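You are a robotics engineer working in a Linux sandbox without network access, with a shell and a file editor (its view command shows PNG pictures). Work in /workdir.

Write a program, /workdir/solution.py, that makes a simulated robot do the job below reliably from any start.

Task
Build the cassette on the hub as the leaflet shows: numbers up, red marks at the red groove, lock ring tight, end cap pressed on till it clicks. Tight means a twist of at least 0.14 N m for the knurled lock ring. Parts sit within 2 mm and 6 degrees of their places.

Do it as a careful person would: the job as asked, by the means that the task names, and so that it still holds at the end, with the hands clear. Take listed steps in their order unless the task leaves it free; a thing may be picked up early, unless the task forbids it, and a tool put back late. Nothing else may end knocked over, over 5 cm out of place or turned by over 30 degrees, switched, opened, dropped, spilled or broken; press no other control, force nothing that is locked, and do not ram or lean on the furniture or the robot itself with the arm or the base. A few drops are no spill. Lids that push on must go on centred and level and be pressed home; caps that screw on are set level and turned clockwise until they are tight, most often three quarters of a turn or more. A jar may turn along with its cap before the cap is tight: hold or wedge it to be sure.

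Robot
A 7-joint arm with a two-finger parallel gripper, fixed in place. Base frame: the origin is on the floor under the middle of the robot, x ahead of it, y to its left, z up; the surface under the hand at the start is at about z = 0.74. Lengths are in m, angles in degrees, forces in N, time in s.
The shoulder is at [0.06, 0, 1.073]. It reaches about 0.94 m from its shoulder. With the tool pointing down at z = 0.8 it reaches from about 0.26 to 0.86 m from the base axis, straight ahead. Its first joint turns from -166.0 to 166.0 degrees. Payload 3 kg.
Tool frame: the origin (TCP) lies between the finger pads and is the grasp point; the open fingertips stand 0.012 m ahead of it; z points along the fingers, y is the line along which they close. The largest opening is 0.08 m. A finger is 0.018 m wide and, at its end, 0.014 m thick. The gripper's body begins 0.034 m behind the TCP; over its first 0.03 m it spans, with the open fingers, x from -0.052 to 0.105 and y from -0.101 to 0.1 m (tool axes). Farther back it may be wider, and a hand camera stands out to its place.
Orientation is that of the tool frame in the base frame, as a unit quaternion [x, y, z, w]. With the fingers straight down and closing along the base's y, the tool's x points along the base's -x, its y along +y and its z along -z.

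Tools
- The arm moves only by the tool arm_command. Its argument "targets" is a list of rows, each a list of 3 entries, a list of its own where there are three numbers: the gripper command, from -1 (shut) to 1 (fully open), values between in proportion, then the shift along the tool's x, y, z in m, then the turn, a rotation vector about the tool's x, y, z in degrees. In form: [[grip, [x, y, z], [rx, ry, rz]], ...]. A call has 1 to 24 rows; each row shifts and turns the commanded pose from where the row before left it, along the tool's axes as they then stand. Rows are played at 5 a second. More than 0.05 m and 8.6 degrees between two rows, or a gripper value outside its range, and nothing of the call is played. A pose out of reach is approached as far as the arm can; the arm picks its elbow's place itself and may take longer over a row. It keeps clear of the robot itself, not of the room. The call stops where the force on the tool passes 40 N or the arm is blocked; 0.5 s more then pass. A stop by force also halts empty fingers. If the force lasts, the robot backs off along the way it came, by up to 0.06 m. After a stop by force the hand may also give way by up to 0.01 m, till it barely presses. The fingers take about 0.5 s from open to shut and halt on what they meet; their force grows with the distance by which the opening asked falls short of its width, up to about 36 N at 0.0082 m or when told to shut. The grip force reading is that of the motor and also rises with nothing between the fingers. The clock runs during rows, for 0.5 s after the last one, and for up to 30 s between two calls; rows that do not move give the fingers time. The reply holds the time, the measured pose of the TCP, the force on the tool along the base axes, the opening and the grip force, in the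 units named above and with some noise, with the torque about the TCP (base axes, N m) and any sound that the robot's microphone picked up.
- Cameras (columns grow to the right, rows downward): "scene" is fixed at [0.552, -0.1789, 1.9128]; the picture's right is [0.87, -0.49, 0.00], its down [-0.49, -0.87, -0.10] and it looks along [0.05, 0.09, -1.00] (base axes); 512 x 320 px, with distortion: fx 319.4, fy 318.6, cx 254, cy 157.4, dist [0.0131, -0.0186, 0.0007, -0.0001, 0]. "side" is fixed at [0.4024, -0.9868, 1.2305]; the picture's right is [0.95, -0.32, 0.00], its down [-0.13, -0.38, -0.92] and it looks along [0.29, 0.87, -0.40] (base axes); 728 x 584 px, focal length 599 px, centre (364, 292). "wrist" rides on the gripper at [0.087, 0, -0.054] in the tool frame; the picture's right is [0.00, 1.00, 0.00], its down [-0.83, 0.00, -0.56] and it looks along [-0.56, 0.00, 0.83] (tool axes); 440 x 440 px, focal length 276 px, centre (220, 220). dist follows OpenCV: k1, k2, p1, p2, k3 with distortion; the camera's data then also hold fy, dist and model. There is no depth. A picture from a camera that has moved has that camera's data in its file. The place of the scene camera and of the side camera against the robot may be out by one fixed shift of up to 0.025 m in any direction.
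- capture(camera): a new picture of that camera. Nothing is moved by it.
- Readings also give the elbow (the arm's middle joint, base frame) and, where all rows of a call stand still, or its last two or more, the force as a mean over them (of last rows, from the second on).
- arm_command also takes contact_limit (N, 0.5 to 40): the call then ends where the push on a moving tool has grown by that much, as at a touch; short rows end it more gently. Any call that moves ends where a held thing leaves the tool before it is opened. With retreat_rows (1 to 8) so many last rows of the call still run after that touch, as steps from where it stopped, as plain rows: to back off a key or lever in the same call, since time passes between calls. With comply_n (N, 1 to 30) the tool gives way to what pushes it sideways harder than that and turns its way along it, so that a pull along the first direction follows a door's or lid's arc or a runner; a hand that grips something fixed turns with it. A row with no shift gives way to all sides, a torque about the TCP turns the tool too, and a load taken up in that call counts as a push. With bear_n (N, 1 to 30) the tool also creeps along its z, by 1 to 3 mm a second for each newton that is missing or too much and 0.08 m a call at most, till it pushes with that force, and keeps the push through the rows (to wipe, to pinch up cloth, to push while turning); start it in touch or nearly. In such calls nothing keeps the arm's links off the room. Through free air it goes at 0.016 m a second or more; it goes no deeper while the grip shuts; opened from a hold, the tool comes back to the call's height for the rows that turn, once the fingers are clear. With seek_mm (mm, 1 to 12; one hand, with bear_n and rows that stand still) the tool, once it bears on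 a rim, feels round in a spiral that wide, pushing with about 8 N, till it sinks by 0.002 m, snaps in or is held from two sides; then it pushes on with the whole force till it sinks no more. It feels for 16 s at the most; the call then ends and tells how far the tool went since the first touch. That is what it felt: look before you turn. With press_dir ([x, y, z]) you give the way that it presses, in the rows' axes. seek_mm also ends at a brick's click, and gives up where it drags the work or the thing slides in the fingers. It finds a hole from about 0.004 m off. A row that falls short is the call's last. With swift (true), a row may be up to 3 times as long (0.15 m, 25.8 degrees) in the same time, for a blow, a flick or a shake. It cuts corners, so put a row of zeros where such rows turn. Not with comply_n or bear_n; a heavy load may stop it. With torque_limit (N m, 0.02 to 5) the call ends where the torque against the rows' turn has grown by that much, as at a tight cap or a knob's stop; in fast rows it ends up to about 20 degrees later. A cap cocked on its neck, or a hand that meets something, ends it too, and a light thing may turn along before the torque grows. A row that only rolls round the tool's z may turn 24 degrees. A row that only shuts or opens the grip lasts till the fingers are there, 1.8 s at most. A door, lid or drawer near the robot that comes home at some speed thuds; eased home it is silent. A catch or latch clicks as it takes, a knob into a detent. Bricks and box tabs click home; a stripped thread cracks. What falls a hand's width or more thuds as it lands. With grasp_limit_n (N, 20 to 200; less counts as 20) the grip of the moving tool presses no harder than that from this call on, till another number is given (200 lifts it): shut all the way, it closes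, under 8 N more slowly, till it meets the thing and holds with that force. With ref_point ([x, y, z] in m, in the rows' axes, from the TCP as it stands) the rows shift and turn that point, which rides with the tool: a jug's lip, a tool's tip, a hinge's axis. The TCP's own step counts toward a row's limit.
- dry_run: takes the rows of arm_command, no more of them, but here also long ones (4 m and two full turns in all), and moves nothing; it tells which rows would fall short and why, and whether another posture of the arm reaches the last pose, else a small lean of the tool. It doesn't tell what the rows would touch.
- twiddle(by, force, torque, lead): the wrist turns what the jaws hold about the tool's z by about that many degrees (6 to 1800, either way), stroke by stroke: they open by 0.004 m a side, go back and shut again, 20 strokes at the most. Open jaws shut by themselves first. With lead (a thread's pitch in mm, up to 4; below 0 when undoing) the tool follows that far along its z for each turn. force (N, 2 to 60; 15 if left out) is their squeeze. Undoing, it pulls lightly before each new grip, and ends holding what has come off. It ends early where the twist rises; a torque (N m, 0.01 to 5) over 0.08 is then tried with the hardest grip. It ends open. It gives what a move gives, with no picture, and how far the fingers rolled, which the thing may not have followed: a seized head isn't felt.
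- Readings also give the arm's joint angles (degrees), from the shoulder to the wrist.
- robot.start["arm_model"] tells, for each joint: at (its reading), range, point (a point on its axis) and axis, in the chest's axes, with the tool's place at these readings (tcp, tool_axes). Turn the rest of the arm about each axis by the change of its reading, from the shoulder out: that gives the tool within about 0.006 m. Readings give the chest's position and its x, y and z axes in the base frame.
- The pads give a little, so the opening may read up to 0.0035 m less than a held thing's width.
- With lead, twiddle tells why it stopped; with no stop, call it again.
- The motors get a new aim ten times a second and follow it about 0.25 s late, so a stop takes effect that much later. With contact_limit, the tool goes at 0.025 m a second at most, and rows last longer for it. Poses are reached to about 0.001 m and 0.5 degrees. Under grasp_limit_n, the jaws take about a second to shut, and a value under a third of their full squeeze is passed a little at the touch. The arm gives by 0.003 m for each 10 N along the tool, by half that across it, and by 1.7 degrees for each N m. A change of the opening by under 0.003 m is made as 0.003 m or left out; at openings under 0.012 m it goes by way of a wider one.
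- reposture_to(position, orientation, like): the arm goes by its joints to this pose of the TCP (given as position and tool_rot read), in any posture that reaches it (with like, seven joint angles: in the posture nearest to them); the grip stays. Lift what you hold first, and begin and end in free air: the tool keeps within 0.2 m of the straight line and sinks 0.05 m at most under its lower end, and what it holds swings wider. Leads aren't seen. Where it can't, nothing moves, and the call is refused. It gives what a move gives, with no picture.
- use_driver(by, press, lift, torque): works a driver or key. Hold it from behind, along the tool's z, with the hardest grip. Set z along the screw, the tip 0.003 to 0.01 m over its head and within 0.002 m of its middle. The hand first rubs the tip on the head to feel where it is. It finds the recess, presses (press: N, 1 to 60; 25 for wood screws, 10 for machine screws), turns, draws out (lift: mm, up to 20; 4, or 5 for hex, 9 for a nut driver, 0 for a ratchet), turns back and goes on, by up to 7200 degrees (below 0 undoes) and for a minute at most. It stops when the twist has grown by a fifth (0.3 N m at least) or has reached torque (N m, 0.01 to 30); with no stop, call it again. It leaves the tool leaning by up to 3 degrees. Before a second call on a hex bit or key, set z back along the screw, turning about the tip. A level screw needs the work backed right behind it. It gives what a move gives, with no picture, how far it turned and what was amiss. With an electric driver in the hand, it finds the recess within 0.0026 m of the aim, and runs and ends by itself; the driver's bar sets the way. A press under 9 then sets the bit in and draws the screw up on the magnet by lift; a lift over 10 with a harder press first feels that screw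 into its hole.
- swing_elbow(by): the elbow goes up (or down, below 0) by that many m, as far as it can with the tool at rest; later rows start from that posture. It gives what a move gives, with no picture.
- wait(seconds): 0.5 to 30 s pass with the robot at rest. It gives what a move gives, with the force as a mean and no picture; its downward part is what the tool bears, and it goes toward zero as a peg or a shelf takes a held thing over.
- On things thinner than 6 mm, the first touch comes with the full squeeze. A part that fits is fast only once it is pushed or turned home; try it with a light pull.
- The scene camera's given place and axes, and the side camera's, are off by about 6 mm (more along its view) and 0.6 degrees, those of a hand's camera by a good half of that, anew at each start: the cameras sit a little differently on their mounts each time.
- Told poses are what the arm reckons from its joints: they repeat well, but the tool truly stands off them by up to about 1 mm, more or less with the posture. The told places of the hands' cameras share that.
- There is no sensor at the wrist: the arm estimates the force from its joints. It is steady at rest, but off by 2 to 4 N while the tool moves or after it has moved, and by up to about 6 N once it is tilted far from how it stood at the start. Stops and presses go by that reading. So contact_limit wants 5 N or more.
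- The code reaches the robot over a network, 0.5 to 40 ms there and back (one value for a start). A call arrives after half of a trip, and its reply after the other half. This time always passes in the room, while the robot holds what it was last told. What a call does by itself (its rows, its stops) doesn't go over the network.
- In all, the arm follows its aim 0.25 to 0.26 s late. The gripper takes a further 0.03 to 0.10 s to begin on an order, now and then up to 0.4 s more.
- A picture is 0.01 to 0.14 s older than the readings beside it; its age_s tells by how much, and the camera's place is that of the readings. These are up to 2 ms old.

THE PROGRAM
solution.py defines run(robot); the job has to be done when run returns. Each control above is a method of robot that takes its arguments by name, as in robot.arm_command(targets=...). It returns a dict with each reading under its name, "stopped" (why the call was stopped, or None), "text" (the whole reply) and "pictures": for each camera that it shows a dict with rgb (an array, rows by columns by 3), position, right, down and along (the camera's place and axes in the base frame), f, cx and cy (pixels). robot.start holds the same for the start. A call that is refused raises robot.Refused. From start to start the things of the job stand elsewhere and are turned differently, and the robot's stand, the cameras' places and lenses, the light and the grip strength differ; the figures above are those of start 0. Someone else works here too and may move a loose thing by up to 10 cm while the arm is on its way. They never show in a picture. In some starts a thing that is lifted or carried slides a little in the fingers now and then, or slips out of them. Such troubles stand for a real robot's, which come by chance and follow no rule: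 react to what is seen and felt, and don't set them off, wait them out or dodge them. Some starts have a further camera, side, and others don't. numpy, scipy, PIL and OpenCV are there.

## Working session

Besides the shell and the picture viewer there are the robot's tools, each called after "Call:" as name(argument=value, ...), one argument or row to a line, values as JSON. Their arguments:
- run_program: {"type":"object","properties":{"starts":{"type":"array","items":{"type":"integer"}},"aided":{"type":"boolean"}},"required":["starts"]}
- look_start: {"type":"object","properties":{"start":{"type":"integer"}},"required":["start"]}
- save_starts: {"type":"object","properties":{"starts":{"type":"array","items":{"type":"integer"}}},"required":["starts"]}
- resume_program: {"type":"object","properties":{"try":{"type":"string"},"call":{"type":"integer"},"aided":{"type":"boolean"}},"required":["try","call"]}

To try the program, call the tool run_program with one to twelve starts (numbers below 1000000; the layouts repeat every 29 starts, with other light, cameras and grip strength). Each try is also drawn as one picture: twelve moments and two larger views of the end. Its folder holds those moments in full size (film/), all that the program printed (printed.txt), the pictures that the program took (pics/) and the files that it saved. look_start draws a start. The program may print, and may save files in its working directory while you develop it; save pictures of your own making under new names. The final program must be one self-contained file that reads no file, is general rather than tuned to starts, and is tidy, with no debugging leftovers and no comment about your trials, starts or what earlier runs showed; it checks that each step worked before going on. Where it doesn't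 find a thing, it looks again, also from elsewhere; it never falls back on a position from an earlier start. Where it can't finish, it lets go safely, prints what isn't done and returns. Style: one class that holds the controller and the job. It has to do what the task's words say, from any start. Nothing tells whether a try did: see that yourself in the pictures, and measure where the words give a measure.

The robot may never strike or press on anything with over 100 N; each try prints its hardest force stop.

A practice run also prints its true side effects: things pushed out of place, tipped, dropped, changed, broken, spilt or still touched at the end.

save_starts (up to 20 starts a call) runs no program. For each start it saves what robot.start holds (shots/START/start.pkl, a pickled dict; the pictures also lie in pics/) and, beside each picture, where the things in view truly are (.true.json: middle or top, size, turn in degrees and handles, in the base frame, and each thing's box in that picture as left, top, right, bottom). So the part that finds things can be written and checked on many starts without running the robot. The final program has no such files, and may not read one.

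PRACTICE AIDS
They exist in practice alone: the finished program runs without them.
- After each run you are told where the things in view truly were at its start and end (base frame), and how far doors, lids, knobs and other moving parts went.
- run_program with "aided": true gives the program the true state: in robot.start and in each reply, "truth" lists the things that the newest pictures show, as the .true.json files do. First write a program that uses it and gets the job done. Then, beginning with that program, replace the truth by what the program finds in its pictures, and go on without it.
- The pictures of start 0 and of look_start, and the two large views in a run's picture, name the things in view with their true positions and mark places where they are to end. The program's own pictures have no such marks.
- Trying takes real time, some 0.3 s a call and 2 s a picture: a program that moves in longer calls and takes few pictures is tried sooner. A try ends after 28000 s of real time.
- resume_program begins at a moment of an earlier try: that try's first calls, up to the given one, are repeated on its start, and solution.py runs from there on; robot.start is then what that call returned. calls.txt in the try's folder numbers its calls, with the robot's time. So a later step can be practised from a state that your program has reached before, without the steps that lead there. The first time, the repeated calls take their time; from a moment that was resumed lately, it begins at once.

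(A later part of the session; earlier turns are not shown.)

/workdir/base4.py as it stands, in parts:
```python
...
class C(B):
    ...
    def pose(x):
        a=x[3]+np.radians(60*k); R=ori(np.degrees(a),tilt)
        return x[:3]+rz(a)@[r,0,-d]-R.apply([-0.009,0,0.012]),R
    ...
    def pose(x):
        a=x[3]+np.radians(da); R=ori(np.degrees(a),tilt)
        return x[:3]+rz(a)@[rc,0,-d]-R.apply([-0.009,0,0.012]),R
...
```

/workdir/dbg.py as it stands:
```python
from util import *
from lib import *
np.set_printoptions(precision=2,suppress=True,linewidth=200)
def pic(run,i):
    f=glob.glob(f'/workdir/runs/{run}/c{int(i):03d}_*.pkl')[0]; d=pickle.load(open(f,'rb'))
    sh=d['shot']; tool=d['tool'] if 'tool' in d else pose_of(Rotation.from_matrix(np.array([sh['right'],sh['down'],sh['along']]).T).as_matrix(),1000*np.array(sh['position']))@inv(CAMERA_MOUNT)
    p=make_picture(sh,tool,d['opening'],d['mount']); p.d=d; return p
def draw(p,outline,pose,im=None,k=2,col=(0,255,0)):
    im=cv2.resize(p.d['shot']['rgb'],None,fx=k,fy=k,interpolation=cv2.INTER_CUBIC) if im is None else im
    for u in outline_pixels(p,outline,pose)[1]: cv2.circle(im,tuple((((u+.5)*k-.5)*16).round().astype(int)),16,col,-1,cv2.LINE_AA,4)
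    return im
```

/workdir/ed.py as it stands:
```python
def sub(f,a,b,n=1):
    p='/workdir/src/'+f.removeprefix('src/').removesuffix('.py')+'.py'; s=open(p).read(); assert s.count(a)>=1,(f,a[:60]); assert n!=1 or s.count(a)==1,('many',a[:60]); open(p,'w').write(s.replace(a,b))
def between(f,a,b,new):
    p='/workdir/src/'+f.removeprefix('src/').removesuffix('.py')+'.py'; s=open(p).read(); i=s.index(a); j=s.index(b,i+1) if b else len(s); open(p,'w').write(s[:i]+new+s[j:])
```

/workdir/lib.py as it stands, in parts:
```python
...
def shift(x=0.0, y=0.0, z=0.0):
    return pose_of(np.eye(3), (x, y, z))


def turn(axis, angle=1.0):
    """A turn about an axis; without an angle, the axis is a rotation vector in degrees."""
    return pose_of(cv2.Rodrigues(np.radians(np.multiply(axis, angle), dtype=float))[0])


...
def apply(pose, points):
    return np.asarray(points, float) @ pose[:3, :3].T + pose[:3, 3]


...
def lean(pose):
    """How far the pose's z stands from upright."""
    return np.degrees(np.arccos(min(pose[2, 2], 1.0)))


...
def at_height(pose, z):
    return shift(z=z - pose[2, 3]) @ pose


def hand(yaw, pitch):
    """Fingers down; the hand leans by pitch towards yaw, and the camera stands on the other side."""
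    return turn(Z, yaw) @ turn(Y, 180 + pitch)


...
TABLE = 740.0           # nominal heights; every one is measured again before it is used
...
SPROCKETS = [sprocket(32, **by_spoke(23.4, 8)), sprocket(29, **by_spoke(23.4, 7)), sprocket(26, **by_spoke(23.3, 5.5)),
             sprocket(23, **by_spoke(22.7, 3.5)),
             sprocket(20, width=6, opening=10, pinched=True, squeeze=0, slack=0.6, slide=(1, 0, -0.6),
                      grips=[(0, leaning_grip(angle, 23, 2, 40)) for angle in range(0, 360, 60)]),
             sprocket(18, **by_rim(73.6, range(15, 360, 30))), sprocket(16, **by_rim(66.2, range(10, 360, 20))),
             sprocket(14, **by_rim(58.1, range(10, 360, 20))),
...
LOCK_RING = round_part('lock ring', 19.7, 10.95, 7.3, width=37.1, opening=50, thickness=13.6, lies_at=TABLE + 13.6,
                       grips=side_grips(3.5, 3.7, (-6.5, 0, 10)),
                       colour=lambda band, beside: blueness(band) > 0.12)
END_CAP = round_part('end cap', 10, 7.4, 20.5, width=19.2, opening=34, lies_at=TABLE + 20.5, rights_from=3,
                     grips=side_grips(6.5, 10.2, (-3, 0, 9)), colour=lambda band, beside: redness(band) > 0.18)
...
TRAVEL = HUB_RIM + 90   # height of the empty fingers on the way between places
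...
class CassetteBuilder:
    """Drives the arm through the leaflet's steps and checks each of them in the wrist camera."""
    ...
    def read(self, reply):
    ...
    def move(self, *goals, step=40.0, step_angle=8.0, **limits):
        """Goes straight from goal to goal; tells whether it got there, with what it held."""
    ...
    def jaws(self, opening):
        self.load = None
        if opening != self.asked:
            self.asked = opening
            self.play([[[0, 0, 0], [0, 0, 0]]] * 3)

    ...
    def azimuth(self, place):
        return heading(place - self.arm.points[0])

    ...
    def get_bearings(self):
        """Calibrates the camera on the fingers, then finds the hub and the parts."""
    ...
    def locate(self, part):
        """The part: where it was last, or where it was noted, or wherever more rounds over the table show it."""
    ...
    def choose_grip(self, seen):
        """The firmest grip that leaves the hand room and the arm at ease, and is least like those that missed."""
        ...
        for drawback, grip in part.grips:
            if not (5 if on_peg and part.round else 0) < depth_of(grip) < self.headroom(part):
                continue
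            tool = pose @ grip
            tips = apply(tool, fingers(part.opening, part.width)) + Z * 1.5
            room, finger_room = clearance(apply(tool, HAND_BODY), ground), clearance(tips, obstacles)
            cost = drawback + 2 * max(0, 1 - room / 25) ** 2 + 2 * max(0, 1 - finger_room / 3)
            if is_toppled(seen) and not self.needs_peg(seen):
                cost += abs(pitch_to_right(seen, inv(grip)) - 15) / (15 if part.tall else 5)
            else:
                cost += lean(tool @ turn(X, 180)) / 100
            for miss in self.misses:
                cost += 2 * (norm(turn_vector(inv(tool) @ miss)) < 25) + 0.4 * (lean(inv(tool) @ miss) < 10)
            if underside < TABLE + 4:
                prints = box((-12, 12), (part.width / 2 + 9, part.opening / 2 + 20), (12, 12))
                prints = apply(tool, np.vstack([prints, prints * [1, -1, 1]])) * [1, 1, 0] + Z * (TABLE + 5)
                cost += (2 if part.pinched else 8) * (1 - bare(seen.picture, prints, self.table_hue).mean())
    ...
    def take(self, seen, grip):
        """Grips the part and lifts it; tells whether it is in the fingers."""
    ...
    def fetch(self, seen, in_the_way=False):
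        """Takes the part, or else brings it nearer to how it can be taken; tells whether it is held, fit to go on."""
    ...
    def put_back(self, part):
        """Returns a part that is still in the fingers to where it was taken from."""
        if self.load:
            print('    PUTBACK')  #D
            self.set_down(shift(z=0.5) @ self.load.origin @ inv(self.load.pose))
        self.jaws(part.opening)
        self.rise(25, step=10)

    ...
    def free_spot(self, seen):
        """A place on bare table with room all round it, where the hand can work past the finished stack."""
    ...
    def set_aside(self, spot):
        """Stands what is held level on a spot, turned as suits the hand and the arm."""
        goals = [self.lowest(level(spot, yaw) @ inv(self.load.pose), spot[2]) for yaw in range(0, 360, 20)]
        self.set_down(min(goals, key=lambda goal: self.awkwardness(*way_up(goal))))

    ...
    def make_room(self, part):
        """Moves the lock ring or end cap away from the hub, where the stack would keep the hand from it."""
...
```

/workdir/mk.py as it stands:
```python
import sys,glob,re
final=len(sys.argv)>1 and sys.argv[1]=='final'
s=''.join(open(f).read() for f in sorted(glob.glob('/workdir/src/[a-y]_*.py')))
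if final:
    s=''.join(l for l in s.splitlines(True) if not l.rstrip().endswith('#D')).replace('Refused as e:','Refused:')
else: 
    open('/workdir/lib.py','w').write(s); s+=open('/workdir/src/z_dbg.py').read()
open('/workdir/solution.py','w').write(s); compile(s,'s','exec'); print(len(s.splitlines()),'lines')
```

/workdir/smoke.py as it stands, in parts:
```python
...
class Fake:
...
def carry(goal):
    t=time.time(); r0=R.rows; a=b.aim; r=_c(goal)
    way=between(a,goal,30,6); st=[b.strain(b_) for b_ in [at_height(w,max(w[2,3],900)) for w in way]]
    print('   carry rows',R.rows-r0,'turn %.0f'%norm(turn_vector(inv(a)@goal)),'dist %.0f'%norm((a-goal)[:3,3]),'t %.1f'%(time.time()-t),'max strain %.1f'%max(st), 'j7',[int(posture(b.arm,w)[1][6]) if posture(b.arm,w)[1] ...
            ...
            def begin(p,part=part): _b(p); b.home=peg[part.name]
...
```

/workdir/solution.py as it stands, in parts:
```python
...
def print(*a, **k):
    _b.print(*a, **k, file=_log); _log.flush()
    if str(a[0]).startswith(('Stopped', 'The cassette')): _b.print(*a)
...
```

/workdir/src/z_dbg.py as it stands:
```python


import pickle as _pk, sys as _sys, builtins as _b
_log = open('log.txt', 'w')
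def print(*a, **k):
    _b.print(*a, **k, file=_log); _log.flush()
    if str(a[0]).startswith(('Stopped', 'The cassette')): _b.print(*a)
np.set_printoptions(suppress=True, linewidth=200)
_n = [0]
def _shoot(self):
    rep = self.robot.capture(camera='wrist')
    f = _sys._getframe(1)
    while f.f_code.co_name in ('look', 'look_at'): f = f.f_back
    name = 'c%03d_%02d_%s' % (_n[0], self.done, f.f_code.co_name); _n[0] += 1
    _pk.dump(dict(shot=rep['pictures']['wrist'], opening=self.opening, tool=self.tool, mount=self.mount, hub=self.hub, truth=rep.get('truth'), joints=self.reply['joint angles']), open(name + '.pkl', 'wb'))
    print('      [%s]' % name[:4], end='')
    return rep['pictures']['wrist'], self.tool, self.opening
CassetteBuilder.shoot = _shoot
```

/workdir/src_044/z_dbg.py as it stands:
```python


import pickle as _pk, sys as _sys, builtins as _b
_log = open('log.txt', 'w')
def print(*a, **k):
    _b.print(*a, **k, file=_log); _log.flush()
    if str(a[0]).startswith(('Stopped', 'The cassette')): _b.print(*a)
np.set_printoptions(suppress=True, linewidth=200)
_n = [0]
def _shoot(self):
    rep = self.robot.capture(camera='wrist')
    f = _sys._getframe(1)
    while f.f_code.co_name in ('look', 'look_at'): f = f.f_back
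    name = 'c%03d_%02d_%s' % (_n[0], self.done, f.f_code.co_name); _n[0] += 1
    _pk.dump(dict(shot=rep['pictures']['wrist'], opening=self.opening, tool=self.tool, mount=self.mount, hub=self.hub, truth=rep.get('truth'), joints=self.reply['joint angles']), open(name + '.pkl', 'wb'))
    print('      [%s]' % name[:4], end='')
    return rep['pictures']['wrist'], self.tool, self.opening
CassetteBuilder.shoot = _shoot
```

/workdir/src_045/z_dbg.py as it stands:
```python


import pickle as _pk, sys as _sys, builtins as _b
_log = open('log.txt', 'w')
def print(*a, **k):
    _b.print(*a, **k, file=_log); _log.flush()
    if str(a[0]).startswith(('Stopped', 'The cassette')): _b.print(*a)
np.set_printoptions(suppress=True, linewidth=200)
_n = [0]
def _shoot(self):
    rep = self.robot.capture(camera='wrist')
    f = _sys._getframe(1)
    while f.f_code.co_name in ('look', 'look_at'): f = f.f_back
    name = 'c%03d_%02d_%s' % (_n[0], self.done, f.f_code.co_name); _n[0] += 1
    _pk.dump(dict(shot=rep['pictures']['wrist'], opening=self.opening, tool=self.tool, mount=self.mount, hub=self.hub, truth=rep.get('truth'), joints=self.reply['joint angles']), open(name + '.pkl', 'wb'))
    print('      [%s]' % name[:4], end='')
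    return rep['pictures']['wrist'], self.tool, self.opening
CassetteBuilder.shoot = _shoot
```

```bash
cd /workdir && python3 - <<'E'
from ed import *
sub('g_job',"/ (15 if part.tall else 5)","/ (15 if part.tall else 3)")
E
cat > src/inject2.txt <<'E'


# practice only: turn parts over, topple or misplace them on purpose, and see whether they are recovered
def _get(self, part, most=9):
    for n in range(most):
        if self.fetch(self.locate(part)): return n + 1
    raise RuntimeError('not recovered')
def _flip_test(self, part):
    self.begin(part); seen = self.locate(part); seen.upturned = True
    self.fetch(seen)
    print('    INJECT flipped', np.round(self.last_at))
    n = _get(self, part)
    self.set_aside(self.home - Z * part.thickness)
    self.sightings.append(seen)
    return n
def _near_test(self, part):
    self.begin(part); seen = self.locate(part)
    spot = self.arm.points[0] * [1, 1, 0] + apply(turn(Z, self.azimuth(self.hub[:3, 3]) + _rng.uniform(-10, 10)), (_rng.uniform(285, 330), 0, TABLE))
    spot[0] = max(spot[0], self.hub[0, 3] - 370)
    grips = part.grips; part.grips = [g for g in grips if abs(lean(g[1] @ turn(X, 180)) - 30) < 1]
    grip = self.choose_grip(seen); part.grips = grips
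    if self.take(seen, grip): self.set_aside(spot)
    print('    INJECT near', np.round(self.last_at))
    n = _get(self, part)
    self.set_aside(seen.pose[:3, 3] * [1, 1, 0] + Z * TABLE)
    self.sightings.insert(0, seen)
    return n
def _drop_test(self, part):
    self.begin(part); seen = self.locate(part); seen.upturned = True; spot = self.free_spot(seen); seen.upturned = False
    if not self.fetch(seen): _get(self, part)
    self.carry(shift(*spot) @ shift(z=_rng.uniform(70, 110)) @ hand(self.azimuth(spot), _rng.uniform(10, 50)))
    self.jaws(part.opening)
    print('    INJECT dropped', np.round(self.last_at))
    n = _get(self, part)
    self.set_aside(seen.pose[:3, 3] * [1, 1, 0] + Z * TABLE)
    self.sightings.insert(0, seen)
    return n
def run(robot):
    import traceback
    global _rng
    _rng = np.random.default_rng([1, int(robot.start['pictures']['wrist']['rgb'].sum())])
    self = CassetteBuilder(robot)
    self.get_bearings()
    for part in (LOCK_RING, END_CAP):
        self.begin(part); self.make_room(part)
    small = [SPROCKETS[i] for i in _rng.permutation([5, 6, 7, 8])[:3]]
    tests = [(_near_test, (LOCK_RING, END_CAP)[_rng.integers(2)]), (_drop_test, LOCK_RING), (_drop_test, END_CAP)]
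    tests += [(_flip_test, p) for p in small + [SPROCKETS[_rng.integers(5)]]]
    out = []
    for test, part in tests:
        print('*', part.name, test.__name__, self.reply['clock'])
        try: out.append('%s %s %d' % (test.__name__, part.name[:4], test(self, part)))
        except Exception as e:
            out.append('%s %s FAILED' % (test.__name__, part.name[:4]))
            print('stopped:', e, traceback.format_exc() if type(e) is not RuntimeError else '')
            if self.load: self.put_back(part)
    print('The cassette tests:', out)
    self.move(at_height(self.aim, max(self.aim[2, 3], TRAVEL + 40)))
E
python3 mk.py && cat src/inject2.txt >> solution.py && cat > tmp/sm2.py <<'E'
import sys; sys.argv=['x','036_start104','zzz']
src=open('/workdir/smoke.py').read()
exec(src)
import lib
ns=vars(lib); exec(open('/workdir/src/inject2.txt').read(),ns)
ns['_rng']=np.random.default_rng(1)
b.sightings=list(sl); b.done=0
print(ns['_near_test'](b,END_CAP)); print(ns['_drop_test'](b,LOCK_RING)); print(ns['_flip_test'](b,SPROCKETS[7]))
E
cp tmp/sm2.py sm2.py; python3 sm2.py 2>&1 | cut -c1-180
```

```text
1645 lines
  stock [('spo', 784, 308, 0.93), ('23T', 629, 144, 0.79), ('29T', 774, 142, 0.73), ('18T', 643, 354, 0.7), ('14T', 591, 254, 0.69), ('32T', 741, -265, 0.69), ('16T', 609, -212, 0.
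  grip end cap cost 2.31 depth 12.5 room 15 22.5 yaw 135 pitch 30
    down [-0. -0.  0.] F [0, 0, 0]
    op 19.2 0
   carry rows 17 turn 115 dist 134 t 0.6 max strain 0.2 j7 [-38, -35, -30, -25, -20, -14, -9]
    INJECT near [386. -29. 761.]
  grip end cap cost 0.91 depth 10.0 room 45 123.4 yaw 165 pitch -0
    down [0. 0. 0.] F [0, 0, 0]
    op 19.2 0
   carry rows 9 turn 15 dist 140 t 0.2 max strain 0.5 j7 [-171, -175]
1
    spot [ 418. -107.  740.] room 86.0
  grip lock ring cost 3.17 depth 9.9 room 8 20.6 yaw -0 pitch -20
    spot [438. -67. 740.] room 102.0
    down [ 0.  0. -0.] F [0, 0, 0]
    op 37.1 0
   carry rows 19 turn 100 dist 95 t 0.7 max strain 0.7 j7 [11, 47, -126, -134, -142, -150]
  grip lock ring cost 0.43 depth 7.0 room 32 44.6 yaw 150 pitch -0
    down [0. 0. 0.] F [0, 0, 0]
    op 37.1 0
   carry rows 23 turn 168 dist 51 t 0.8 max strain 0.2 j7 [-144, -112, -93, -77, -64, -51, -38, -25, -12, 0]
    INJECT dropped [ 415. -106.  812.]
  grip lock ring cost 0.55 depth 7.0 room 41 89.2 yaw 150 pitch -0
    down [0. 0. 0.] F [0, 0, 0]
    op 37.1 0
   carry rows 9 turn 10 dist 126 t 0.1 max strain 0.2 j7 [-166, -167]
1
  grip 14T sprocket cost 52.45 depth 2.5 room 6 10.1 yaw 158 pitch 57
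    spot [428.  43. 740.] room 82.0
    down [-0.  0. -0.] F [0, 0, 0]
    op 58.1 0
    FLIP [428.  43. 775.] yaw 90 pitch 57 -42 -123 cost 1.5
   carry rows 11 turn 68 dist 265 t 0.3 max strain 0.2 j7 [-28, -25, -21, -17]
   carry rows 29 turn 99 dist 14 t 0.4 max strain 0.3 j7 [-17, -24, -38, -90, -142, -158]
    INJECT flipped [428.  56. 771.]
  grip 14T sprocket cost 3.66 depth 2.5 room 43 51.7 yaw -10 pitch 2
    down [-0.  0. -0.] F [0, 0, 0]
    op 58.1 0
   carry rows 10 turn 20 dist 258 t 0.2 max strain 0.2 j7 [17, 17, 16]
1
```

```bash
cd /workdir && sed -i 's/_rng.uniform(285, 330)/_rng.uniform(275, 305)/' src/inject2.txt && python3 mk.py && cat src/inject2.txt >> solution.py
```

```text
1645 lines
```

Call:
run_program(
  starts=[100,101,102,103,104,105,106,107,108,109,110,111],
)

```text
start 100: the program ran to its end; ended at 1278 s after 662 calls; force stops 0; side effects: none; picture: runs/046_start100/film.png
truly, at the start (base frame, m): spoke guard middle [0.621, 0.204, 0.765], turned -70.0 degrees; gold shim middle [0.556, 0.093, 0.765], turned -70.0 degrees; thirty-two tooth sprocket middle [0.781, -0.307, 0.765], turned -124.0 degrees; black spacer middle [0.478, -0.085, 0.765], turned -70.0 degrees; twenty-nine tooth sprocket middle [0.688, 0.053, 0.765], turned -20.0 degrees; black spacer middle [0.452, -0.015, 0.765], turned -70.0 degrees; twenty-six tooth sprocket middle [0.797, -0.462, 0.765], turned -69.0 degrees; black spacer middle [0.555, -0.245, 0.765], turned -89.0 degrees; twenty-three tooth sprocket middle [0.558, -0.012, 0.765], turned -95.0 degrees; black spacer middle [0.556, -0.32, 0.765], turned -89.0 degrees; twenty tooth sprocket middle [0.667, -0.488, 0.765], turned -29.0 degrees; black spacer middle [0.557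, -0.395, 0.765], turned -89.0 degrees; eighteen tooth sprocket middle [0.475, 0.181, 0.765], turned -40.0 degrees; black spacer middle [0.557, -0.47, 0.765], turned -89.0 degrees; sixteen tooth sprocket middle [0.645, -0.262, 0.765], turned -144.0 degrees; black spacer middle [0.401, 0.121, 0.765], turned -70.0 degrees
truly, at the end (base frame, m): spoke guard middle [0.621, 0.204, 0.765], turned -70.0 degrees; gold shim middle [0.556, 0.093, 0.765], turned -70.0 degrees; thirty-two tooth sprocket middle [0.781, -0.307, 0.765], turned -124.0 degrees; black spacer middle [0.478, -0.085, 0.765], turned -70.0 degrees; twenty-nine tooth sprocket middle [0.688, 0.053, 0.765], turned 130.0 degrees; black spacer middle [0.452, -0.015, 0.765], turned -70.0 degrees; twenty-six tooth sprocket middle [0.797, -0.462, 0.765], turned -69.0 degrees; black spacer middle [0.555, -0.245, 0.765], turned -89.0 degrees; twenty-three tooth sprocket middle [0.558, -0.012, 0.765], turned -95.0 degrees; black spacer middle [0.556, -0.32, 0.765], turned -89.0 degrees; twenty tooth sprocket middle [0.667, -0.488, 0.765], turned -29.0 degrees; black spacer middle [0.557, -0.395, 0.765], turned -89.0 degrees; eighteen tooth sprocket middle [0.475, 0.181, 0.765], turned -30.0 degrees; black spacer middle [0.557, -0.47, 0.765], turned -89.0 degrees; sixteen tooth sprocket middle [0.645, -0.262, 0.765], turned -144.0 degrees; black spacer middle [0.401, 0.121, 0.765], turned -70.0 degrees
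The cassette tests: ['_near_test lock 2', '_drop_test lock 1', '_drop_test end  2', '_flip_test 18T  3', '_flip_test 14T  2', '_flip_test 12T  3', '_flip_test 29T  1']

start 101: the program ran to its end; ended at 1614 s after 833 calls; force stops 2, the hardest at 40 N; side effects: none; picture: runs/046_start101/film.png
truly, at the start (base frame, m): spoke guard middle [0.757, 0.201, 0.765], turned -102.0 degrees; gold shim middle [0.642, 0.143, 0.765], turned -102.0 degrees; thirty-two tooth sprocket middle [0.721, -0.376, 0.765], turned -115.0 degrees; black spacer middle [0.481, 0.035, 0.765], turned -102.0 degrees; twenty-nine tooth sprocket middle [0.732, 0.038, 0.765], turned -52.0 degrees; black spacer middle [0.497, 0.108, 0.765], turned -102.0 degrees; twenty-six tooth sprocket middle [0.763, -0.526, 0.765], turned -60.0 degrees; black spacer middle [0.488, -0.352, 0.765], turned -80.0 degrees; twenty-three tooth sprocket middle [0.587, 0.053, 0.765], turned -127.0 degrees; black spacer middle [0.501, -0.426, 0.765], turned -80.0 degrees; twenty tooth sprocket middle [0.639, -0.573, 0.765], turned -20.0 degrees; black spacer middle [0.515, -0.499, 0.765], turned -80.0 degrees; eighteen tooth sprocket middle [0.621, 0.261, 0.765], turned -72.0 degrees; black spacer middle [0.528, -0.573, 0.765], turned -80.0 degrees; sixteen tooth sprocket middle [0.58, -0.354, 0.765], turned -135.0 degrees; black spacer middle [0.527, 0.25, 0.765], turned -102.0 degrees
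truly, at the end (base frame, m): spoke guard middle [0.758, 0.202, 0.765], turned -102.0 degrees; gold shim middle [0.644, 0.145, 0.765], turned -102.0 degrees; thirty-two tooth sprocket middle [0.721, -0.375, 0.765], turned -70.0 degrees; black spacer middle [0.482, 0.036, 0.765], turned -102.0 degrees; twenty-nine tooth sprocket middle [0.733, 0.039, 0.765], turned -52.0 degrees; black spacer middle [0.498, 0.11, 0.765], turned -102.0 degrees; twenty-six tooth sprocket middle [0.763, -0.526, 0.765], turned -60.0 degrees; black spacer middle [0.488, -0.352, 0.765], turned -80.0 degrees; twenty-three tooth sprocket middle [0.589, 0.056, 0.765], turned -127.0 degrees; black spacer middle [0.501, -0.426, 0.765], turned -80.0 degrees; twenty tooth sprocket middle [0.639, -0.573, 0.765], turned -20.0 degrees; black spacer middle [0.515, -0.499, 0.765], turned -80.0 degrees; eighteen tooth sprocket middle [0.623, 0.262, 0.765], turned -72.0 degrees; black spacer middle [0.528, -0.573, 0.765], turned -80.0 degrees; sixteen tooth sprocket middle [0.579, -0.355, 0.765], turned -111.0 degrees; black spacer middle [0.529, 0.251, 0.765], turned -102.0 degrees
The cassette tests: ['_near_test lock 2', '_drop_test lock 2', '_drop_test end  2', '_flip_test 12T  3', '_flip_test 14T  5', '_flip_test 16T  3', '_flip_test 32T  1']

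start 102: the program ran to its end; ended at 3312 s after 1370 calls; force stops 2, the hardest at 40 N; side effects: none; picture: runs/046_start102/film.png
truly, at the start (base frame, m): spoke guard middle [0.853, 0.219, 0.765], turned -77.0 degrees; gold shim middle [0.774, 0.118, 0.765], turned -77.0 degrees; thirty-two tooth sprocket middle [0.731, -0.388, 0.765], turned -124.0 degrees; black spacer middle [0.672, -0.048, 0.765], turned -77.0 degrees; twenty-nine tooth sprocket middle [0.899, 0.06, 0.765], turned -27.0 degrees; black spacer middle [0.656, 0.025, 0.765], turned -77.0 degrees; twenty-six tooth sprocket middle [0.749, -0.543, 0.765], turned -69.0 degrees; black spacer middle [0.505, -0.328, 0.765], turned -89.0 degrees; twenty-three tooth sprocket middle [0.761, 0.014, 0.765], turned -102.0 degrees; black spacer middle [0.506, -0.403, 0.765], turned -89.0 degrees; twenty tooth sprocket middle [0.619, -0.571, 0.765], turned -29.0 degrees; black spacer middle [0.508, -0.478, 0.765], turned -89.0 degrees; eighteen tooth sprocket middle [0.705, 0.216, 0.765], turned -47.0 degrees; black spacer middle [0.509, -0.553, 0.765], turned -89.0 degrees; sixteen tooth sprocket middle [0.594, -0.345, 0.765], turned -144.0 degrees; black spacer middle [0.624, 0.167, 0.765], turned -77.0 degrees
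truly, at the end (base frame, m): spoke guard middle [0.854, 0.219, 0.765], turned -77.0 degrees; gold shim middle [0.774, 0.119, 0.765], turned -77.0 degrees; thirty-two tooth sprocket middle [0.73, -0.389, 0.765], turned 30.0 degrees; black spacer middle [0.673, -0.047, 0.765], turned -78.0 degrees; twenty-nine tooth sprocket middle [0.9, 0.061, 0.765], turned -27.0 degrees; black spacer middle [0.657, 0.026, 0.765], turned -77.0 degrees; twenty-six tooth sprocket middle [0.749, -0.543, 0.765], turned -69.0 degrees; black spacer middle [0.505, -0.328, 0.765], turned -89.0 degrees; twenty-three tooth sprocket middle [0.762, 0.014, 0.765], turned -102.0 degrees; black spacer middle [0.506, -0.403, 0.765], turned -89.0 degrees; twenty tooth sprocket middle [0.619, -0.571, 0.765], turned -29.0 degrees; black spacer middle [0.508, -0.478, 0.765], turned -89.0 degrees; eighteen tooth sprocket middle [0.707, 0.217, 0.765], turned -50.0 degrees; black spacer middle [0.509, -0.553, 0.765], turned -89.0 degrees; sixteen tooth sprocket middle [0.594, -0.345, 0.765], turned -144.0 degrees; black spacer middle [0.625, 0.167, 0.765], turned -77.0 degrees
The cassette tests: ['_near_test end  4', '_drop_test lock 2', '_drop_test end  FAILED', '_flip_test 18T  3', '_flip_test 12T  FAILED', '_flip_test 14T  FAILED', '_flip_test 32T  1']

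start 103: the program ran to its end; ended at 1624 s after 835 calls; force stops 3, the hardest at 40 N; side effects: none; picture: runs/046_start103/film.png
truly, at the start (base frame, m): spoke guard middle [0.635, 0.277, 0.765], turned -107.0 degrees; gold shim middle [0.516, 0.229, 0.765], turned -107.0 degrees; thirty-two tooth sprocket middle [0.687, -0.268, 0.765], turned -121.0 degrees; black spacer middle [0.346, 0.134, 0.765], turned -107.0 degrees; twenty-nine tooth sprocket middle [0.597, 0.116, 0.765], turned -57.0 degrees; black spacer middle [0.368, 0.206, 0.765], turned -107.0 degrees; twenty-six tooth sprocket middle [0.714, -0.422, 0.765], turned -66.0 degrees; black spacer middle [0.457, -0.222, 0.765], turned -86.0 degrees; twenty-three tooth sprocket middle [0.454, 0.144, 0.765], turned -132.0 degrees; black spacer middle [0.463, -0.297, 0.765], turned -86.0 degrees; twenty tooth sprocket middle [0.586, -0.457, 0.765], turned -26.0 degrees; black spacer middle [0.469, -0.371, 0.765], turned -86.0 degrees; eighteen tooth sprocket middle [0.505, 0.348, 0.765], turned -77.0 degrees; black spacer middle [0.475, -0.446, 0.765], turned -86.0 degrees; sixteen tooth sprocket middle [0.548, -0.233, 0.765], turned -141.0 degrees; black spacer middle [0.41, 0.344, 0.765], turned -107.0 degrees
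truly, at the end (base frame, m): spoke guard middle [0.635, 0.277, 0.765], turned -107.0 degrees; gold shim middle [0.516, 0.229, 0.765], turned -107.0 degrees; thirty-two tooth sprocket middle [0.688, -0.267, 0.765], turned -121.0 degrees; black spacer middle [0.346, 0.134, 0.765], turned -107.0 degrees; twenty-nine tooth sprocket middle [0.596, 0.115, 0.765], turned 10.0 degrees; black spacer middle [0.368, 0.206, 0.765], turned -107.0 degrees; twenty-six tooth sprocket middle [0.715, -0.42, 0.765], turned -66.0 degrees; black spacer middle [0.459, -0.22, 0.765], turned -86.0 degrees; twenty-three tooth sprocket middle [0.454, 0.144, 0.765], turned -132.0 degrees; black spacer middle [0.465, -0.295, 0.765], turned -86.0 degrees; twenty tooth sprocket middle [0.587, -0.455, 0.765], turned -26.0 degrees; black spacer middle [0.47, -0.369, 0.765], turned -86.0 degrees; eighteen tooth sprocket middle [0.505, 0.348, 0.765], turned -77.0 degrees; black spacer middle [0.476, -0.444, 0.765], turned -86.0 degrees; sixteen tooth sprocket middle [0.549, -0.234, 0.765], turned -30.0 degrees; black spacer middle [0.41, 0.344, 0.765], turned -107.0 degrees
The cassette tests: ['_near_test lock 2', '_drop_test lock 1', '_drop_test end  2', '_flip_test 14T  3', '_flip_test 12T  6', '_flip_test 16T  3', '_flip_test 29T  1']

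start 104: the program ran to its end; ended at 1741 s after 885 calls; force stops 0; side effects: none; picture: runs/046_start104/film.png
truly, at the start (base frame, m): spoke guard middle [0.784, 0.309, 0.765], turned -96.0 degrees; gold shim middle [0.675, 0.24, 0.765], turned -96.0 degrees; thirty-two tooth sprocket middle [0.742, -0.264, 0.765], turned -129.0 degrees; black spacer middle [0.525, 0.116, 0.765], turned -96.0 degrees; twenty-nine tooth sprocket middle [0.775, 0.144, 0.765], turned -46.0 degrees; black spacer middle [0.534, 0.191, 0.765], turned -96.0 degrees; twenty-six tooth sprocket middle [0.747, -0.419, 0.765], turned -74.0 degrees; black spacer middle [0.521, -0.185, 0.765], turned -94.0 degrees; twenty-three tooth sprocket middle [0.629, 0.145, 0.765], turned -121.0 degrees; black spacer middle [0.517, -0.26, 0.765], turned -94.0 degrees; twenty tooth sprocket middle [0.616, -0.436, 0.765], turned -34.0 degrees; black spacer middle [0.512, -0.335, 0.765], turned -94.0 degrees; eighteen tooth sprocket middle [0.643, 0.355, 0.765], turned -66.0 degrees; black spacer middle [0.507, -0.41, 0.765], turned -94.0 degrees; sixteen tooth sprocket middle [0.609, -0.209, 0.765], turned -149.0 degrees; black spacer middle [0.55, 0.335, 0.765], turned -96.0 degrees
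truly, at the end (base frame, m): spoke guard middle [0.784, 0.31, 0.765], turned -97.0 degrees; gold shim middle [0.676, 0.241, 0.765], turned -97.0 degrees; thirty-two tooth sprocket middle [0.744, -0.262, 0.765], turned -129.0 degrees; black spacer middle [0.526, 0.117, 0.765], turned -97.0 degrees; twenty-nine tooth sprocket middle [0.776, 0.145, 0.765], turned -46.0 degrees; black spacer middle [0.537, 0.192, 0.765], turned -99.0 degrees; twenty-six tooth sprocket middle [0.748, -0.418, 0.765], turned -10.0 degrees; black spacer middle [0.523, -0.183, 0.765], turned -94.0 degrees; twenty-three tooth sprocket middle [0.63, 0.146, 0.765], turned -121.0 degrees; black spacer middle [0.513, -0.268, 0.763], turned -96.0 degrees; twenty tooth sprocket middle [0.617, -0.434, 0.765], turned -34.0 degrees; black spacer middle [0.513, -0.333, 0.765], turned -94.0 degrees; eighteen tooth sprocket middle [0.487, 0.198, 0.755], turned -65.0 degrees; black spacer middle [0.508, -0.407, 0.765], turned -94.0 degrees; sixteen tooth sprocket middle [0.61, -0.211, 0.767], turned 155.0 degrees; black spacer middle [0.551, 0.336, 0.765], turned -97.0 degrees
The cassette tests: ['_near_test end  1', '_drop_test lock 2', '_drop_test end  3', '_flip_test 14T  1', '_flip_test 18T  3', '_flip_test 16T  FAILED', '_flip_test 26T  1']

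start 105: the program ran to its end; ended at 1888 s after 986 calls; force stops 0; side effects: none; picture: runs/046_start105/film.png
truly, at the start (base frame, m): spoke guard middle [0.598, 0.344, 0.765], turned -70.0 degrees; gold shim middle [0.532, 0.234, 0.765], turned -70.0 degrees; thirty-two tooth sprocket middle [0.72, -0.29, 0.765], turned -124.0 degrees; black spacer middle [0.454, 0.056, 0.765], turned -70.0 degrees; twenty-nine tooth sprocket middle [0.665, 0.193, 0.765], turned -20.0 degrees; black spacer middle [0.428, 0.127, 0.765], turned -70.0 degrees; twenty-six tooth sprocket middle [0.738, -0.445, 0.765], turned -69.0 degrees; black spacer middle [0.494, -0.229, 0.765], turned -89.0 degrees; twenty-three tooth sprocket middle [0.534, 0.129, 0.765], turned -95.0 degrees; black spacer middle [0.496, -0.304, 0.765], turned -89.0 degrees; twenty tooth sprocket middle [0.608, -0.471, 0.765], turned -29.0 degrees; black spacer middle [0.497, -0.379, 0.765], turned -89.0 degrees; eighteen tooth sprocket middle [0.452, 0.323, 0.765], turned -40.0 degrees; black spacer middle [0.498, -0.454, 0.765], turned -89.0 degrees; sixteen tooth sprocket middle [0.584, -0.246, 0.765], turned -144.0 degrees; black spacer middle [0.378, 0.263, 0.765], turned -70.0 degrees
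truly, at the end (base frame, m): spoke guard middle [0.598, 0.344, 0.765], turned -70.0 degrees; gold shim middle [0.532, 0.234, 0.765], turned -70.0 degrees; thirty-two tooth sprocket middle [0.722, -0.289, 0.765], turned -124.0 degrees; black spacer middle [0.454, 0.056, 0.765], turned -70.0 degrees; twenty-nine tooth sprocket middle [0.665, 0.193, 0.765], turned -20.0 degrees; black spacer middle [0.428, 0.127, 0.765], turned -70.0 degrees; twenty-six tooth sprocket middle [0.738, -0.444, 0.765], turned -69.0 degrees; black spacer middle [0.496, -0.226, 0.765], turned -89.0 degrees; twenty-three tooth sprocket middle [0.533, 0.129, 0.765], turned -30.0 degrees; black spacer middle [0.496, -0.303, 0.765], turned -88.0 degrees; twenty tooth sprocket middle [0.608, -0.47, 0.765], turned -29.0 degrees; black spacer middle [0.497, -0.377, 0.765], turned -89.0 degrees; eighteen tooth sprocket middle [0.452, 0.323, 0.765], turned -40.0 degrees; black spacer middle [0.498, -0.452, 0.765], turned -89.0 degrees; sixteen tooth sprocket middle [0.584, -0.247, 0.767], turned -130.0 degrees; black spacer middle [0.378, 0.263, 0.765], turned -70.0 degrees
The cassette tests: ['_near_test end  2', '_drop_test lock 2', '_drop_test end  5', '_flip_test 14T  3', '_flip_test 12T  5', '_flip_test 16T  4', '_flip_test 23T  1']

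start 106: the program ran to its end; ended at 1767 s after 908 calls; force stops 3, the hardest at 40 N; side effects: none; picture: runs/046_start106/film.png
truly, at the start (base frame, m): spoke guard middle [0.688, 0.287, 0.765], turned -95.0 degrees; gold shim middle [0.581, 0.215, 0.765], turned -95.0 degrees; thirty-two tooth sprocket middle [0.629, -0.274, 0.765], turned -134.0 degrees; black spacer middle [0.435, 0.087, 0.765], turned -95.0 degrees; twenty-nine tooth sprocket middle [0.684, 0.122, 0.765], turned -45.0 degrees; black spacer middle [0.441, 0.161, 0.765], turned -95.0 degrees; twenty-six tooth sprocket middle [0.618, -0.429, 0.765], turned -79.0 degrees; black spacer middle [0.417, -0.174, 0.765], turned -99.0 degrees; twenty-three tooth sprocket middle [0.538, 0.119, 0.765], turned -120.0 degrees; black spacer middle [0.405, -0.248, 0.765], turned -99.0 degrees; twenty tooth sprocket middle [0.486, -0.433, 0.765], turned -39.0 degrees; black spacer middle [0.393, -0.322, 0.765], turned -99.0 degrees; eighteen tooth sprocket middle [0.546, 0.329, 0.765], turned -65.0 degrees; black spacer middle [0.381, -0.396, 0.765], turned -99.0 degrees; sixteen tooth sprocket middle [0.502, -0.207, 0.765], turned -154.0 degrees; black spacer middle [0.454, 0.306, 0.765], turned -95.0 degrees
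truly, at the end (base frame, m): spoke guard middle [0.688, 0.287, 0.765], turned -95.0 degrees; gold shim middle [0.581, 0.215, 0.765], turned -95.0 degrees; thirty-two tooth sprocket middle [0.629, -0.274, 0.765], turned -134.0 degrees; black spacer middle [0.435, 0.087, 0.765], turned -95.0 degrees; twenty-nine tooth sprocket middle [0.684, 0.122, 0.765], turned -45.0 degrees; black spacer middle [0.441, 0.161, 0.765], turned -95.0 degrees; twenty-six tooth sprocket middle [0.618, -0.429, 0.765], turned -79.0 degrees; black spacer middle [0.417, -0.174, 0.765], turned -99.0 degrees; twenty-three tooth sprocket middle [0.538, 0.119, 0.765], turned -71.0 degrees; black spacer middle [0.405, -0.248, 0.765], turned -99.0 degrees; twenty tooth sprocket middle [0.486, -0.433, 0.765], turned -39.0 degrees; black spacer middle [0.393, -0.322, 0.765], turned -99.0 degrees; eighteen tooth sprocket middle [0.545, 0.329, 0.765], turned -70.0 degrees; black spacer middle [0.381, -0.396, 0.765], turned -99.0 degrees; sixteen tooth sprocket middle [0.502, -0.207, 0.765], turned -154.0 degrees; black spacer middle [0.454, 0.306, 0.765], turned -95.0 degrees
The cassette tests: ['_near_test lock 2', '_drop_test lock 2', '_drop_test end  5', '_flip_test 14T  3', '_flip_test 12T  4', '_flip_test 18T  3', '_flip_test 23T  1']

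start 107: the program ran to its end; ended at 2043 s after 1028 calls; force stops 5, the hardest at 40 N; side effects: none; picture: runs/046_start107/film.png
truly, at the start (base frame, m): spoke guard middle [0.647, 0.23, 0.765], turned -107.0 degrees; gold shim middle [0.529, 0.181, 0.765], turned -107.0 degrees; thirty-two tooth sprocket middle [0.772, -0.316, 0.765], turned -139.0 degrees; black spacer middle [0.359, 0.085, 0.765], turned -107.0 degrees; twenty-nine tooth sprocket middle [0.61, 0.069, 0.765], turned -57.0 degrees; black spacer middle [0.381, 0.157, 0.765], turned -107.0 degrees; twenty-six tooth sprocket middle [0.75, -0.47, 0.765], turned -84.0 degrees; black spacer middle [0.569, -0.2, 0.765], turned -104.0 degrees; twenty-three tooth sprocket middle [0.467, 0.095, 0.765], turned -132.0 degrees; black spacer middle [0.551, -0.273, 0.765], turned -104.0 degrees; twenty tooth sprocket middle [0.618, -0.464, 0.765], turned -44.0 degrees; black spacer middle [0.534, -0.346, 0.765], turned -104.0 degrees; eighteen tooth sprocket middle [0.517, 0.3, 0.765], turned -77.0 degrees; black spacer middle [0.516, -0.419, 0.765], turned -104.0 degrees; sixteen tooth sprocket middle [0.652, -0.239, 0.765], turned -159.0 degrees; black spacer middle [0.422, 0.296, 0.765], turned -107.0 degrees
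truly, at the end (base frame, m): spoke guard middle [0.647, 0.229, 0.765], turned -107.0 degrees; gold shim middle [0.529, 0.181, 0.765], turned -106.0 degrees; thirty-two tooth sprocket middle [0.775, -0.317, 0.765], turned -139.0 degrees; black spacer middle [0.359, 0.085, 0.765], turned -106.0 degrees; twenty-nine tooth sprocket middle [0.61, 0.068, 0.765], turned -57.0 degrees; black spacer middle [0.381, 0.157, 0.765], turned -106.0 degrees; twenty-six tooth sprocket middle [0.752, -0.471, 0.765], turned -84.0 degrees; black spacer middle [0.572, -0.2, 0.765], turned -104.0 degrees; twenty-three tooth sprocket middle [0.466, 0.095, 0.765], turned 50.0 degrees; black spacer middle [0.554, -0.273, 0.765], turned -104.0 degrees; twenty tooth sprocket middle [0.62, -0.463, 0.765], turned -44.0 degrees; black spacer middle [0.536, -0.345, 0.765], turned -104.0 degrees; eighteen tooth sprocket middle [0.516, 0.3, 0.765], turned -90.0 degrees; black spacer middle [0.518, -0.418, 0.765], turned -104.0 degrees; sixteen tooth sprocket middle [0.651, -0.241, 0.767], turned -70.0 degrees; black spacer middle [0.422, 0.296, 0.765], turned -107.0 degrees
The cassette tests: ['_near_test end  2', '_drop_test lock 2', '_drop_test end  2', '_flip_test 16T  8', '_flip_test 18T  3', '_flip_test 14T  6', '_flip_test 23T  1']

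start 108: the program ran to its end; ended at 1870 s after 976 calls; force stops 2, the hardest at 40 N; side effects: none; picture: runs/046_start108/film.png
truly, at the start (base frame, m): spoke guard middle [0.703, 0.365, 0.765], turned -73.0 degrees; gold shim middle [0.632, 0.258, 0.765], turned -73.0 degrees; thirty-two tooth sprocket middle [0.819, -0.233, 0.765], turned -130.0 degrees; black spacer middle [0.544, 0.084, 0.765], turned -73.0 degrees; twenty-nine tooth sprocket middle [0.762, 0.21, 0.765], turned -23.0 degrees; black spacer middle [0.522, 0.156, 0.765], turned -73.0 degrees; twenty-six tooth sprocket middle [0.821, -0.389, 0.765], turned -75.0 degrees; black spacer middle [0.6, -0.15, 0.765], turned -95.0 degrees; twenty-three tooth sprocket middle [0.628, 0.153, 0.765], turned -98.0 degrees; black spacer middle [0.594, -0.225, 0.765], turned -95.0 degrees; twenty tooth sprocket middle [0.689, -0.403, 0.765], turned -35.0 degrees; black spacer middle [0.587, -0.299, 0.765], turned -95.0 degrees; eighteen tooth sprocket middle [0.556, 0.35, 0.765], turned -43.0 degrees; black spacer middle [0.581, -0.374, 0.765], turned -95.0 degrees; sixteen tooth sprocket middle [0.687, -0.176, 0.765], turned -150.0 degrees; black spacer middle [0.479, 0.294, 0.765], turned -73.0 degrees
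truly, at the end (base frame, m): spoke guard middle [0.703, 0.365, 0.765], turned -73.0 degrees; gold shim middle [0.632, 0.258, 0.765], turned -73.0 degrees; thirty-two tooth sprocket middle [0.819, -0.233, 0.765], turned -130.0 degrees; black spacer middle [0.544, 0.084, 0.765], turned -73.0 degrees; twenty-nine tooth sprocket middle [0.762, 0.21, 0.765], turned -150.0 degrees; black spacer middle [0.522, 0.156, 0.765], turned -73.0 degrees; twenty-six tooth sprocket middle [0.821, -0.389, 0.765], turned -75.0 degrees; black spacer middle [0.6, -0.15, 0.765], turned -95.0 degrees; twenty-three tooth sprocket middle [0.628, 0.153, 0.765], turned -98.0 degrees; black spacer middle [0.594, -0.225, 0.765], turned -95.0 degrees; twenty tooth sprocket middle [0.689, -0.403, 0.765], turned -35.0 degrees; black spacer middle [0.587, -0.299, 0.765], turned -95.0 degrees; eighteen tooth sprocket middle [0.555, 0.35, 0.765], turned -30.0 degrees; black spacer middle [0.581, -0.374, 0.765], turned -95.0 degrees; sixteen tooth sprocket middle [0.687, -0.176, 0.765], turned -150.0 degrees; black spacer middle [0.479, 0.294, 0.765], turned -73.0 degrees
The cassette tests: ['_near_test end  2', '_drop_test lock 2', '_drop_test end  FAILED', '_flip_test 12T  3', '_flip_test 18T  4', '_flip_test 14T  3', '_flip_test 29T  1']

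start 109: the program ran to its end; ended at 1926 s after 936 calls; force stops 2, the hardest at 40 N; side effects: gear cap on the floor; picture: runs/046_start109/film.png
truly, at the start (base frame, m): spoke guard middle [0.751, 0.237, 0.765], turned -93.0 degrees; gold shim middle [0.647, 0.161, 0.765], turned -93.0 degrees; thirty-two tooth sprocket middle [0.754, -0.384, 0.765], turned -137.0 degrees; black spacer middle [0.506, 0.027, 0.765], turned -93.0 degrees; twenty-nine tooth sprocket middle [0.754, 0.072, 0.765], turned -43.0 degrees; black spacer middle [0.51, 0.102, 0.765], turned -93.0 degrees; twenty-six tooth sprocket middle [0.737, -0.539, 0.765], turned -82.0 degrees; black spacer middle [0.547, -0.275, 0.765], turned -102.0 degrees; twenty-three tooth sprocket middle [0.608, 0.063, 0.765], turned -118.0 degrees; black spacer middle [0.531, -0.349, 0.765], turned -102.0 degrees; twenty tooth sprocket middle [0.604, -0.537, 0.765], turned -42.0 degrees; black spacer middle [0.516, -0.422, 0.765], turned -102.0 degrees; eighteen tooth sprocket middle [0.608, 0.274, 0.765], turned -63.0 degrees; black spacer middle [0.501, -0.496, 0.765], turned -102.0 degrees; sixteen tooth sprocket middle [0.63, -0.312, 0.765], turned -157.0 degrees; black spacer middle [0.516, 0.247, 0.765], turned -93.0 degrees
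truly, at the end (base frame, m): spoke guard middle [0.751, 0.237, 0.765], turned -93.0 degrees; gold shim middle [0.648, 0.161, 0.765], turned -93.0 degrees; thirty-two tooth sprocket middle [0.754, -0.384, 0.765], turned -137.0 degrees; black spacer middle [0.507, 0.027, 0.765], turned -93.0 degrees; twenty-nine tooth sprocket middle [0.754, 0.072, 0.765], turned -43.0 degrees; black spacer middle [0.51, 0.102, 0.765], turned -93.0 degrees; twenty-six tooth sprocket middle [0.737, -0.539, 0.765], turned 51.0 degrees; black spacer middle [0.547, -0.275, 0.765], turned -102.0 degrees; twenty-three tooth sprocket middle [0.608, 0.063, 0.765], turned -118.0 degrees; black spacer middle [0.531, -0.349, 0.765], turned -102.0 degrees; twenty tooth sprocket middle [0.604, -0.537, 0.765], turned -42.0 degrees; black spacer middle [0.516, -0.422, 0.765], turned -102.0 degrees; eighteen tooth sprocket middle [0.608, 0.274, 0.765], turned -90.0 degrees; black spacer middle [0.501, -0.496, 0.765], turned -102.0 degrees; sixteen tooth sprocket middle [0.63, -0.311, 0.765], turned -170.0 degrees; black spacer middle [0.517, 0.247, 0.765], turned -93.0 degrees
The cassette tests: ['_near_test end  2', '_drop_test lock 2', '_drop_test end  FAILED', '_flip_test 18T  4', '_flip_test 16T  3', '_flip_test 14T  5', '_flip_test 26T  1']

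start 110: the program ran to its end; ended at 1524 s after 802 calls; force stops 2, the hardest at 40 N; side effects: none; picture: runs/046_start110/film.png
truly, at the start (base frame, m): spoke guard middle [0.799, 0.391, 0.765], turned -82.0 degrees; gold shim middle [0.711, 0.297, 0.765], turned -82.0 degrees; thirty-two tooth sprocket middle [0.618, -0.188, 0.765], turned -101.0 degrees; black spacer middle [0.598, 0.139, 0.765], turned -82.0 degrees; twenty-nine tooth sprocket middle [0.832, 0.229, 0.765], turned -32.0 degrees; black spacer middle [0.587, 0.213, 0.765], turned -82.0 degrees; twenty-six tooth sprocket middle [0.694, -0.323, 0.765], turned -46.0 degrees; black spacer middle [0.386, -0.22, 0.765], turned -66.0 degrees; twenty-three tooth sprocket middle [0.691, 0.194, 0.765], turned -107.0 degrees; black spacer middle [0.417, -0.288, 0.765], turned -66.0 degrees; twenty tooth sprocket middle [0.586, -0.399, 0.765], turned -6.0 degrees; black spacer middle [0.447, -0.357, 0.765], turned -66.0 degrees; eighteen tooth sprocket middle [0.651, 0.4, 0.765], turned -52.0 degrees; black spacer middle [0.477, -0.425, 0.765], turned -66.0 degrees; sixteen tooth sprocket middle [0.475, -0.2, 0.765], turned -121.0 degrees; black spacer middle [0.566, 0.357, 0.765], turned -82.0 degrees
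truly, at the end (base frame, m): spoke guard middle [0.799, 0.391, 0.765], turned -82.0 degrees; gold shim middle [0.711, 0.297, 0.765], turned -82.0 degrees; thirty-two tooth sprocket middle [0.618, -0.188, 0.765], turned -30.0 degrees; black spacer middle [0.598, 0.139, 0.765], turned -82.0 degrees; twenty-nine tooth sprocket middle [0.832, 0.229, 0.765], turned -32.0 degrees; black spacer middle [0.587, 0.213, 0.765], turned -82.0 degrees; twenty-six tooth sprocket middle [0.694, -0.323, 0.765], turned -46.0 degrees; black spacer middle [0.386, -0.22, 0.765], turned -66.0 degrees; twenty-three tooth sprocket middle [0.691, 0.194, 0.765], turned -107.0 degrees; black spacer middle [0.416, -0.288, 0.765], turned -66.0 degrees; twenty tooth sprocket middle [0.585, -0.399, 0.765], turned -6.0 degrees; black spacer middle [0.447, -0.357, 0.765], turned -66.0 degrees; eighteen tooth sprocket middle [0.651, 0.4, 0.765], turned -52.0 degrees; black spacer middle [0.477, -0.426, 0.765], turned -66.0 degrees; sixteen tooth sprocket middle [0.475, -0.2, 0.765], turned -90.0 degrees; black spacer middle [0.566, 0.357, 0.765], turned -82.0 degrees
The cassette tests: ['_near_test end  2', '_drop_test lock 1', '_drop_test end  1', '_flip_test 16T  3', '_flip_test 12T  3', '_flip_test 14T  5', '_flip_test 32T  1']

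start 111: the program ran to its end; ended at 1770 s after 892 calls; force stops 1, the hardest at 40 N; side effects: none; picture: runs/046_start111/film.png
truly, at the start (base frame, m): spoke guard middle [0.729, 0.337, 0.765], turned -73.0 degrees; gold shim middle [0.657, 0.23, 0.765], turned -73.0 degrees; thirty-two tooth sprocket middle [0.709, -0.302, 0.765], turned -139.0 degrees; black spacer middle [0.569, 0.057, 0.765], turned -73.0 degrees; twenty-nine tooth sprocket middle [0.787, 0.182, 0.765], turned -23.0 degrees; black spacer middle [0.547, 0.128, 0.765], turned -73.0 degrees; twenty-six tooth sprocket middle [0.685, -0.456, 0.765], turned -84.0 degrees; black spacer middle [0.506, -0.185, 0.765], turned -104.0 degrees; twenty-three tooth sprocket middle [0.653, 0.125, 0.765], turned -98.0 degrees; black spacer middle [0.488, -0.258, 0.765], turned -104.0 degrees; twenty tooth sprocket middle [0.553, -0.449, 0.765], turned -44.0 degrees; black spacer middle [0.469, -0.33, 0.765], turned -104.0 degrees; eighteen tooth sprocket middle [0.581, 0.323, 0.765], turned -43.0 degrees; black spacer middle [0.451, -0.403, 0.765], turned -104.0 degrees; sixteen tooth sprocket middle [0.588, -0.225, 0.765], turned -159.0 degrees; black spacer middle [0.504, 0.267, 0.765], turned -73.0 degrees
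truly, at the end (base frame, m): spoke guard middle [0.729, 0.337, 0.765], turned -73.0 degrees; gold shim middle [0.657, 0.23, 0.765], turned -73.0 degrees; thirty-two tooth sprocket middle [0.709, -0.302, 0.765], turned -139.0 degrees; black spacer middle [0.569, 0.057, 0.765], turned -73.0 degrees; twenty-nine tooth sprocket middle [0.787, 0.182, 0.765], turned -23.0 degrees; black spacer middle [0.547, 0.128, 0.765], turned -73.0 degrees; twenty-six tooth sprocket middle [0.685, -0.456, 0.765], turned -84.0 degrees; black spacer middle [0.506, -0.185, 0.765], turned -104.0 degrees; twenty-three tooth sprocket middle [0.653, 0.125, 0.765], turned -110.0 degrees; black spacer middle [0.488, -0.258, 0.765], turned -104.0 degrees; twenty tooth sprocket middle [0.553, -0.449, 0.765], turned -44.0 degrees; black spacer middle [0.469, -0.33, 0.765], turned -104.0 degrees; eighteen tooth sprocket middle [0.582, 0.323, 0.765], turned -30.0 degrees; black spacer middle [0.451, -0.403, 0.765], turned -104.0 degrees; sixteen tooth sprocket middle [0.588, -0.225, 0.765], turned -159.0 degrees; black spacer middle [0.504, 0.267, 0.765], turned -73.0 degrees
The cassette tests: ['_near_test lock 2', '_drop_test lock 3', '_drop_test end  FAILED', '_flip_test 18T  3', '_flip_test 14T  3', '_flip_test 12T  4', '_flip_test 23T  1']
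```

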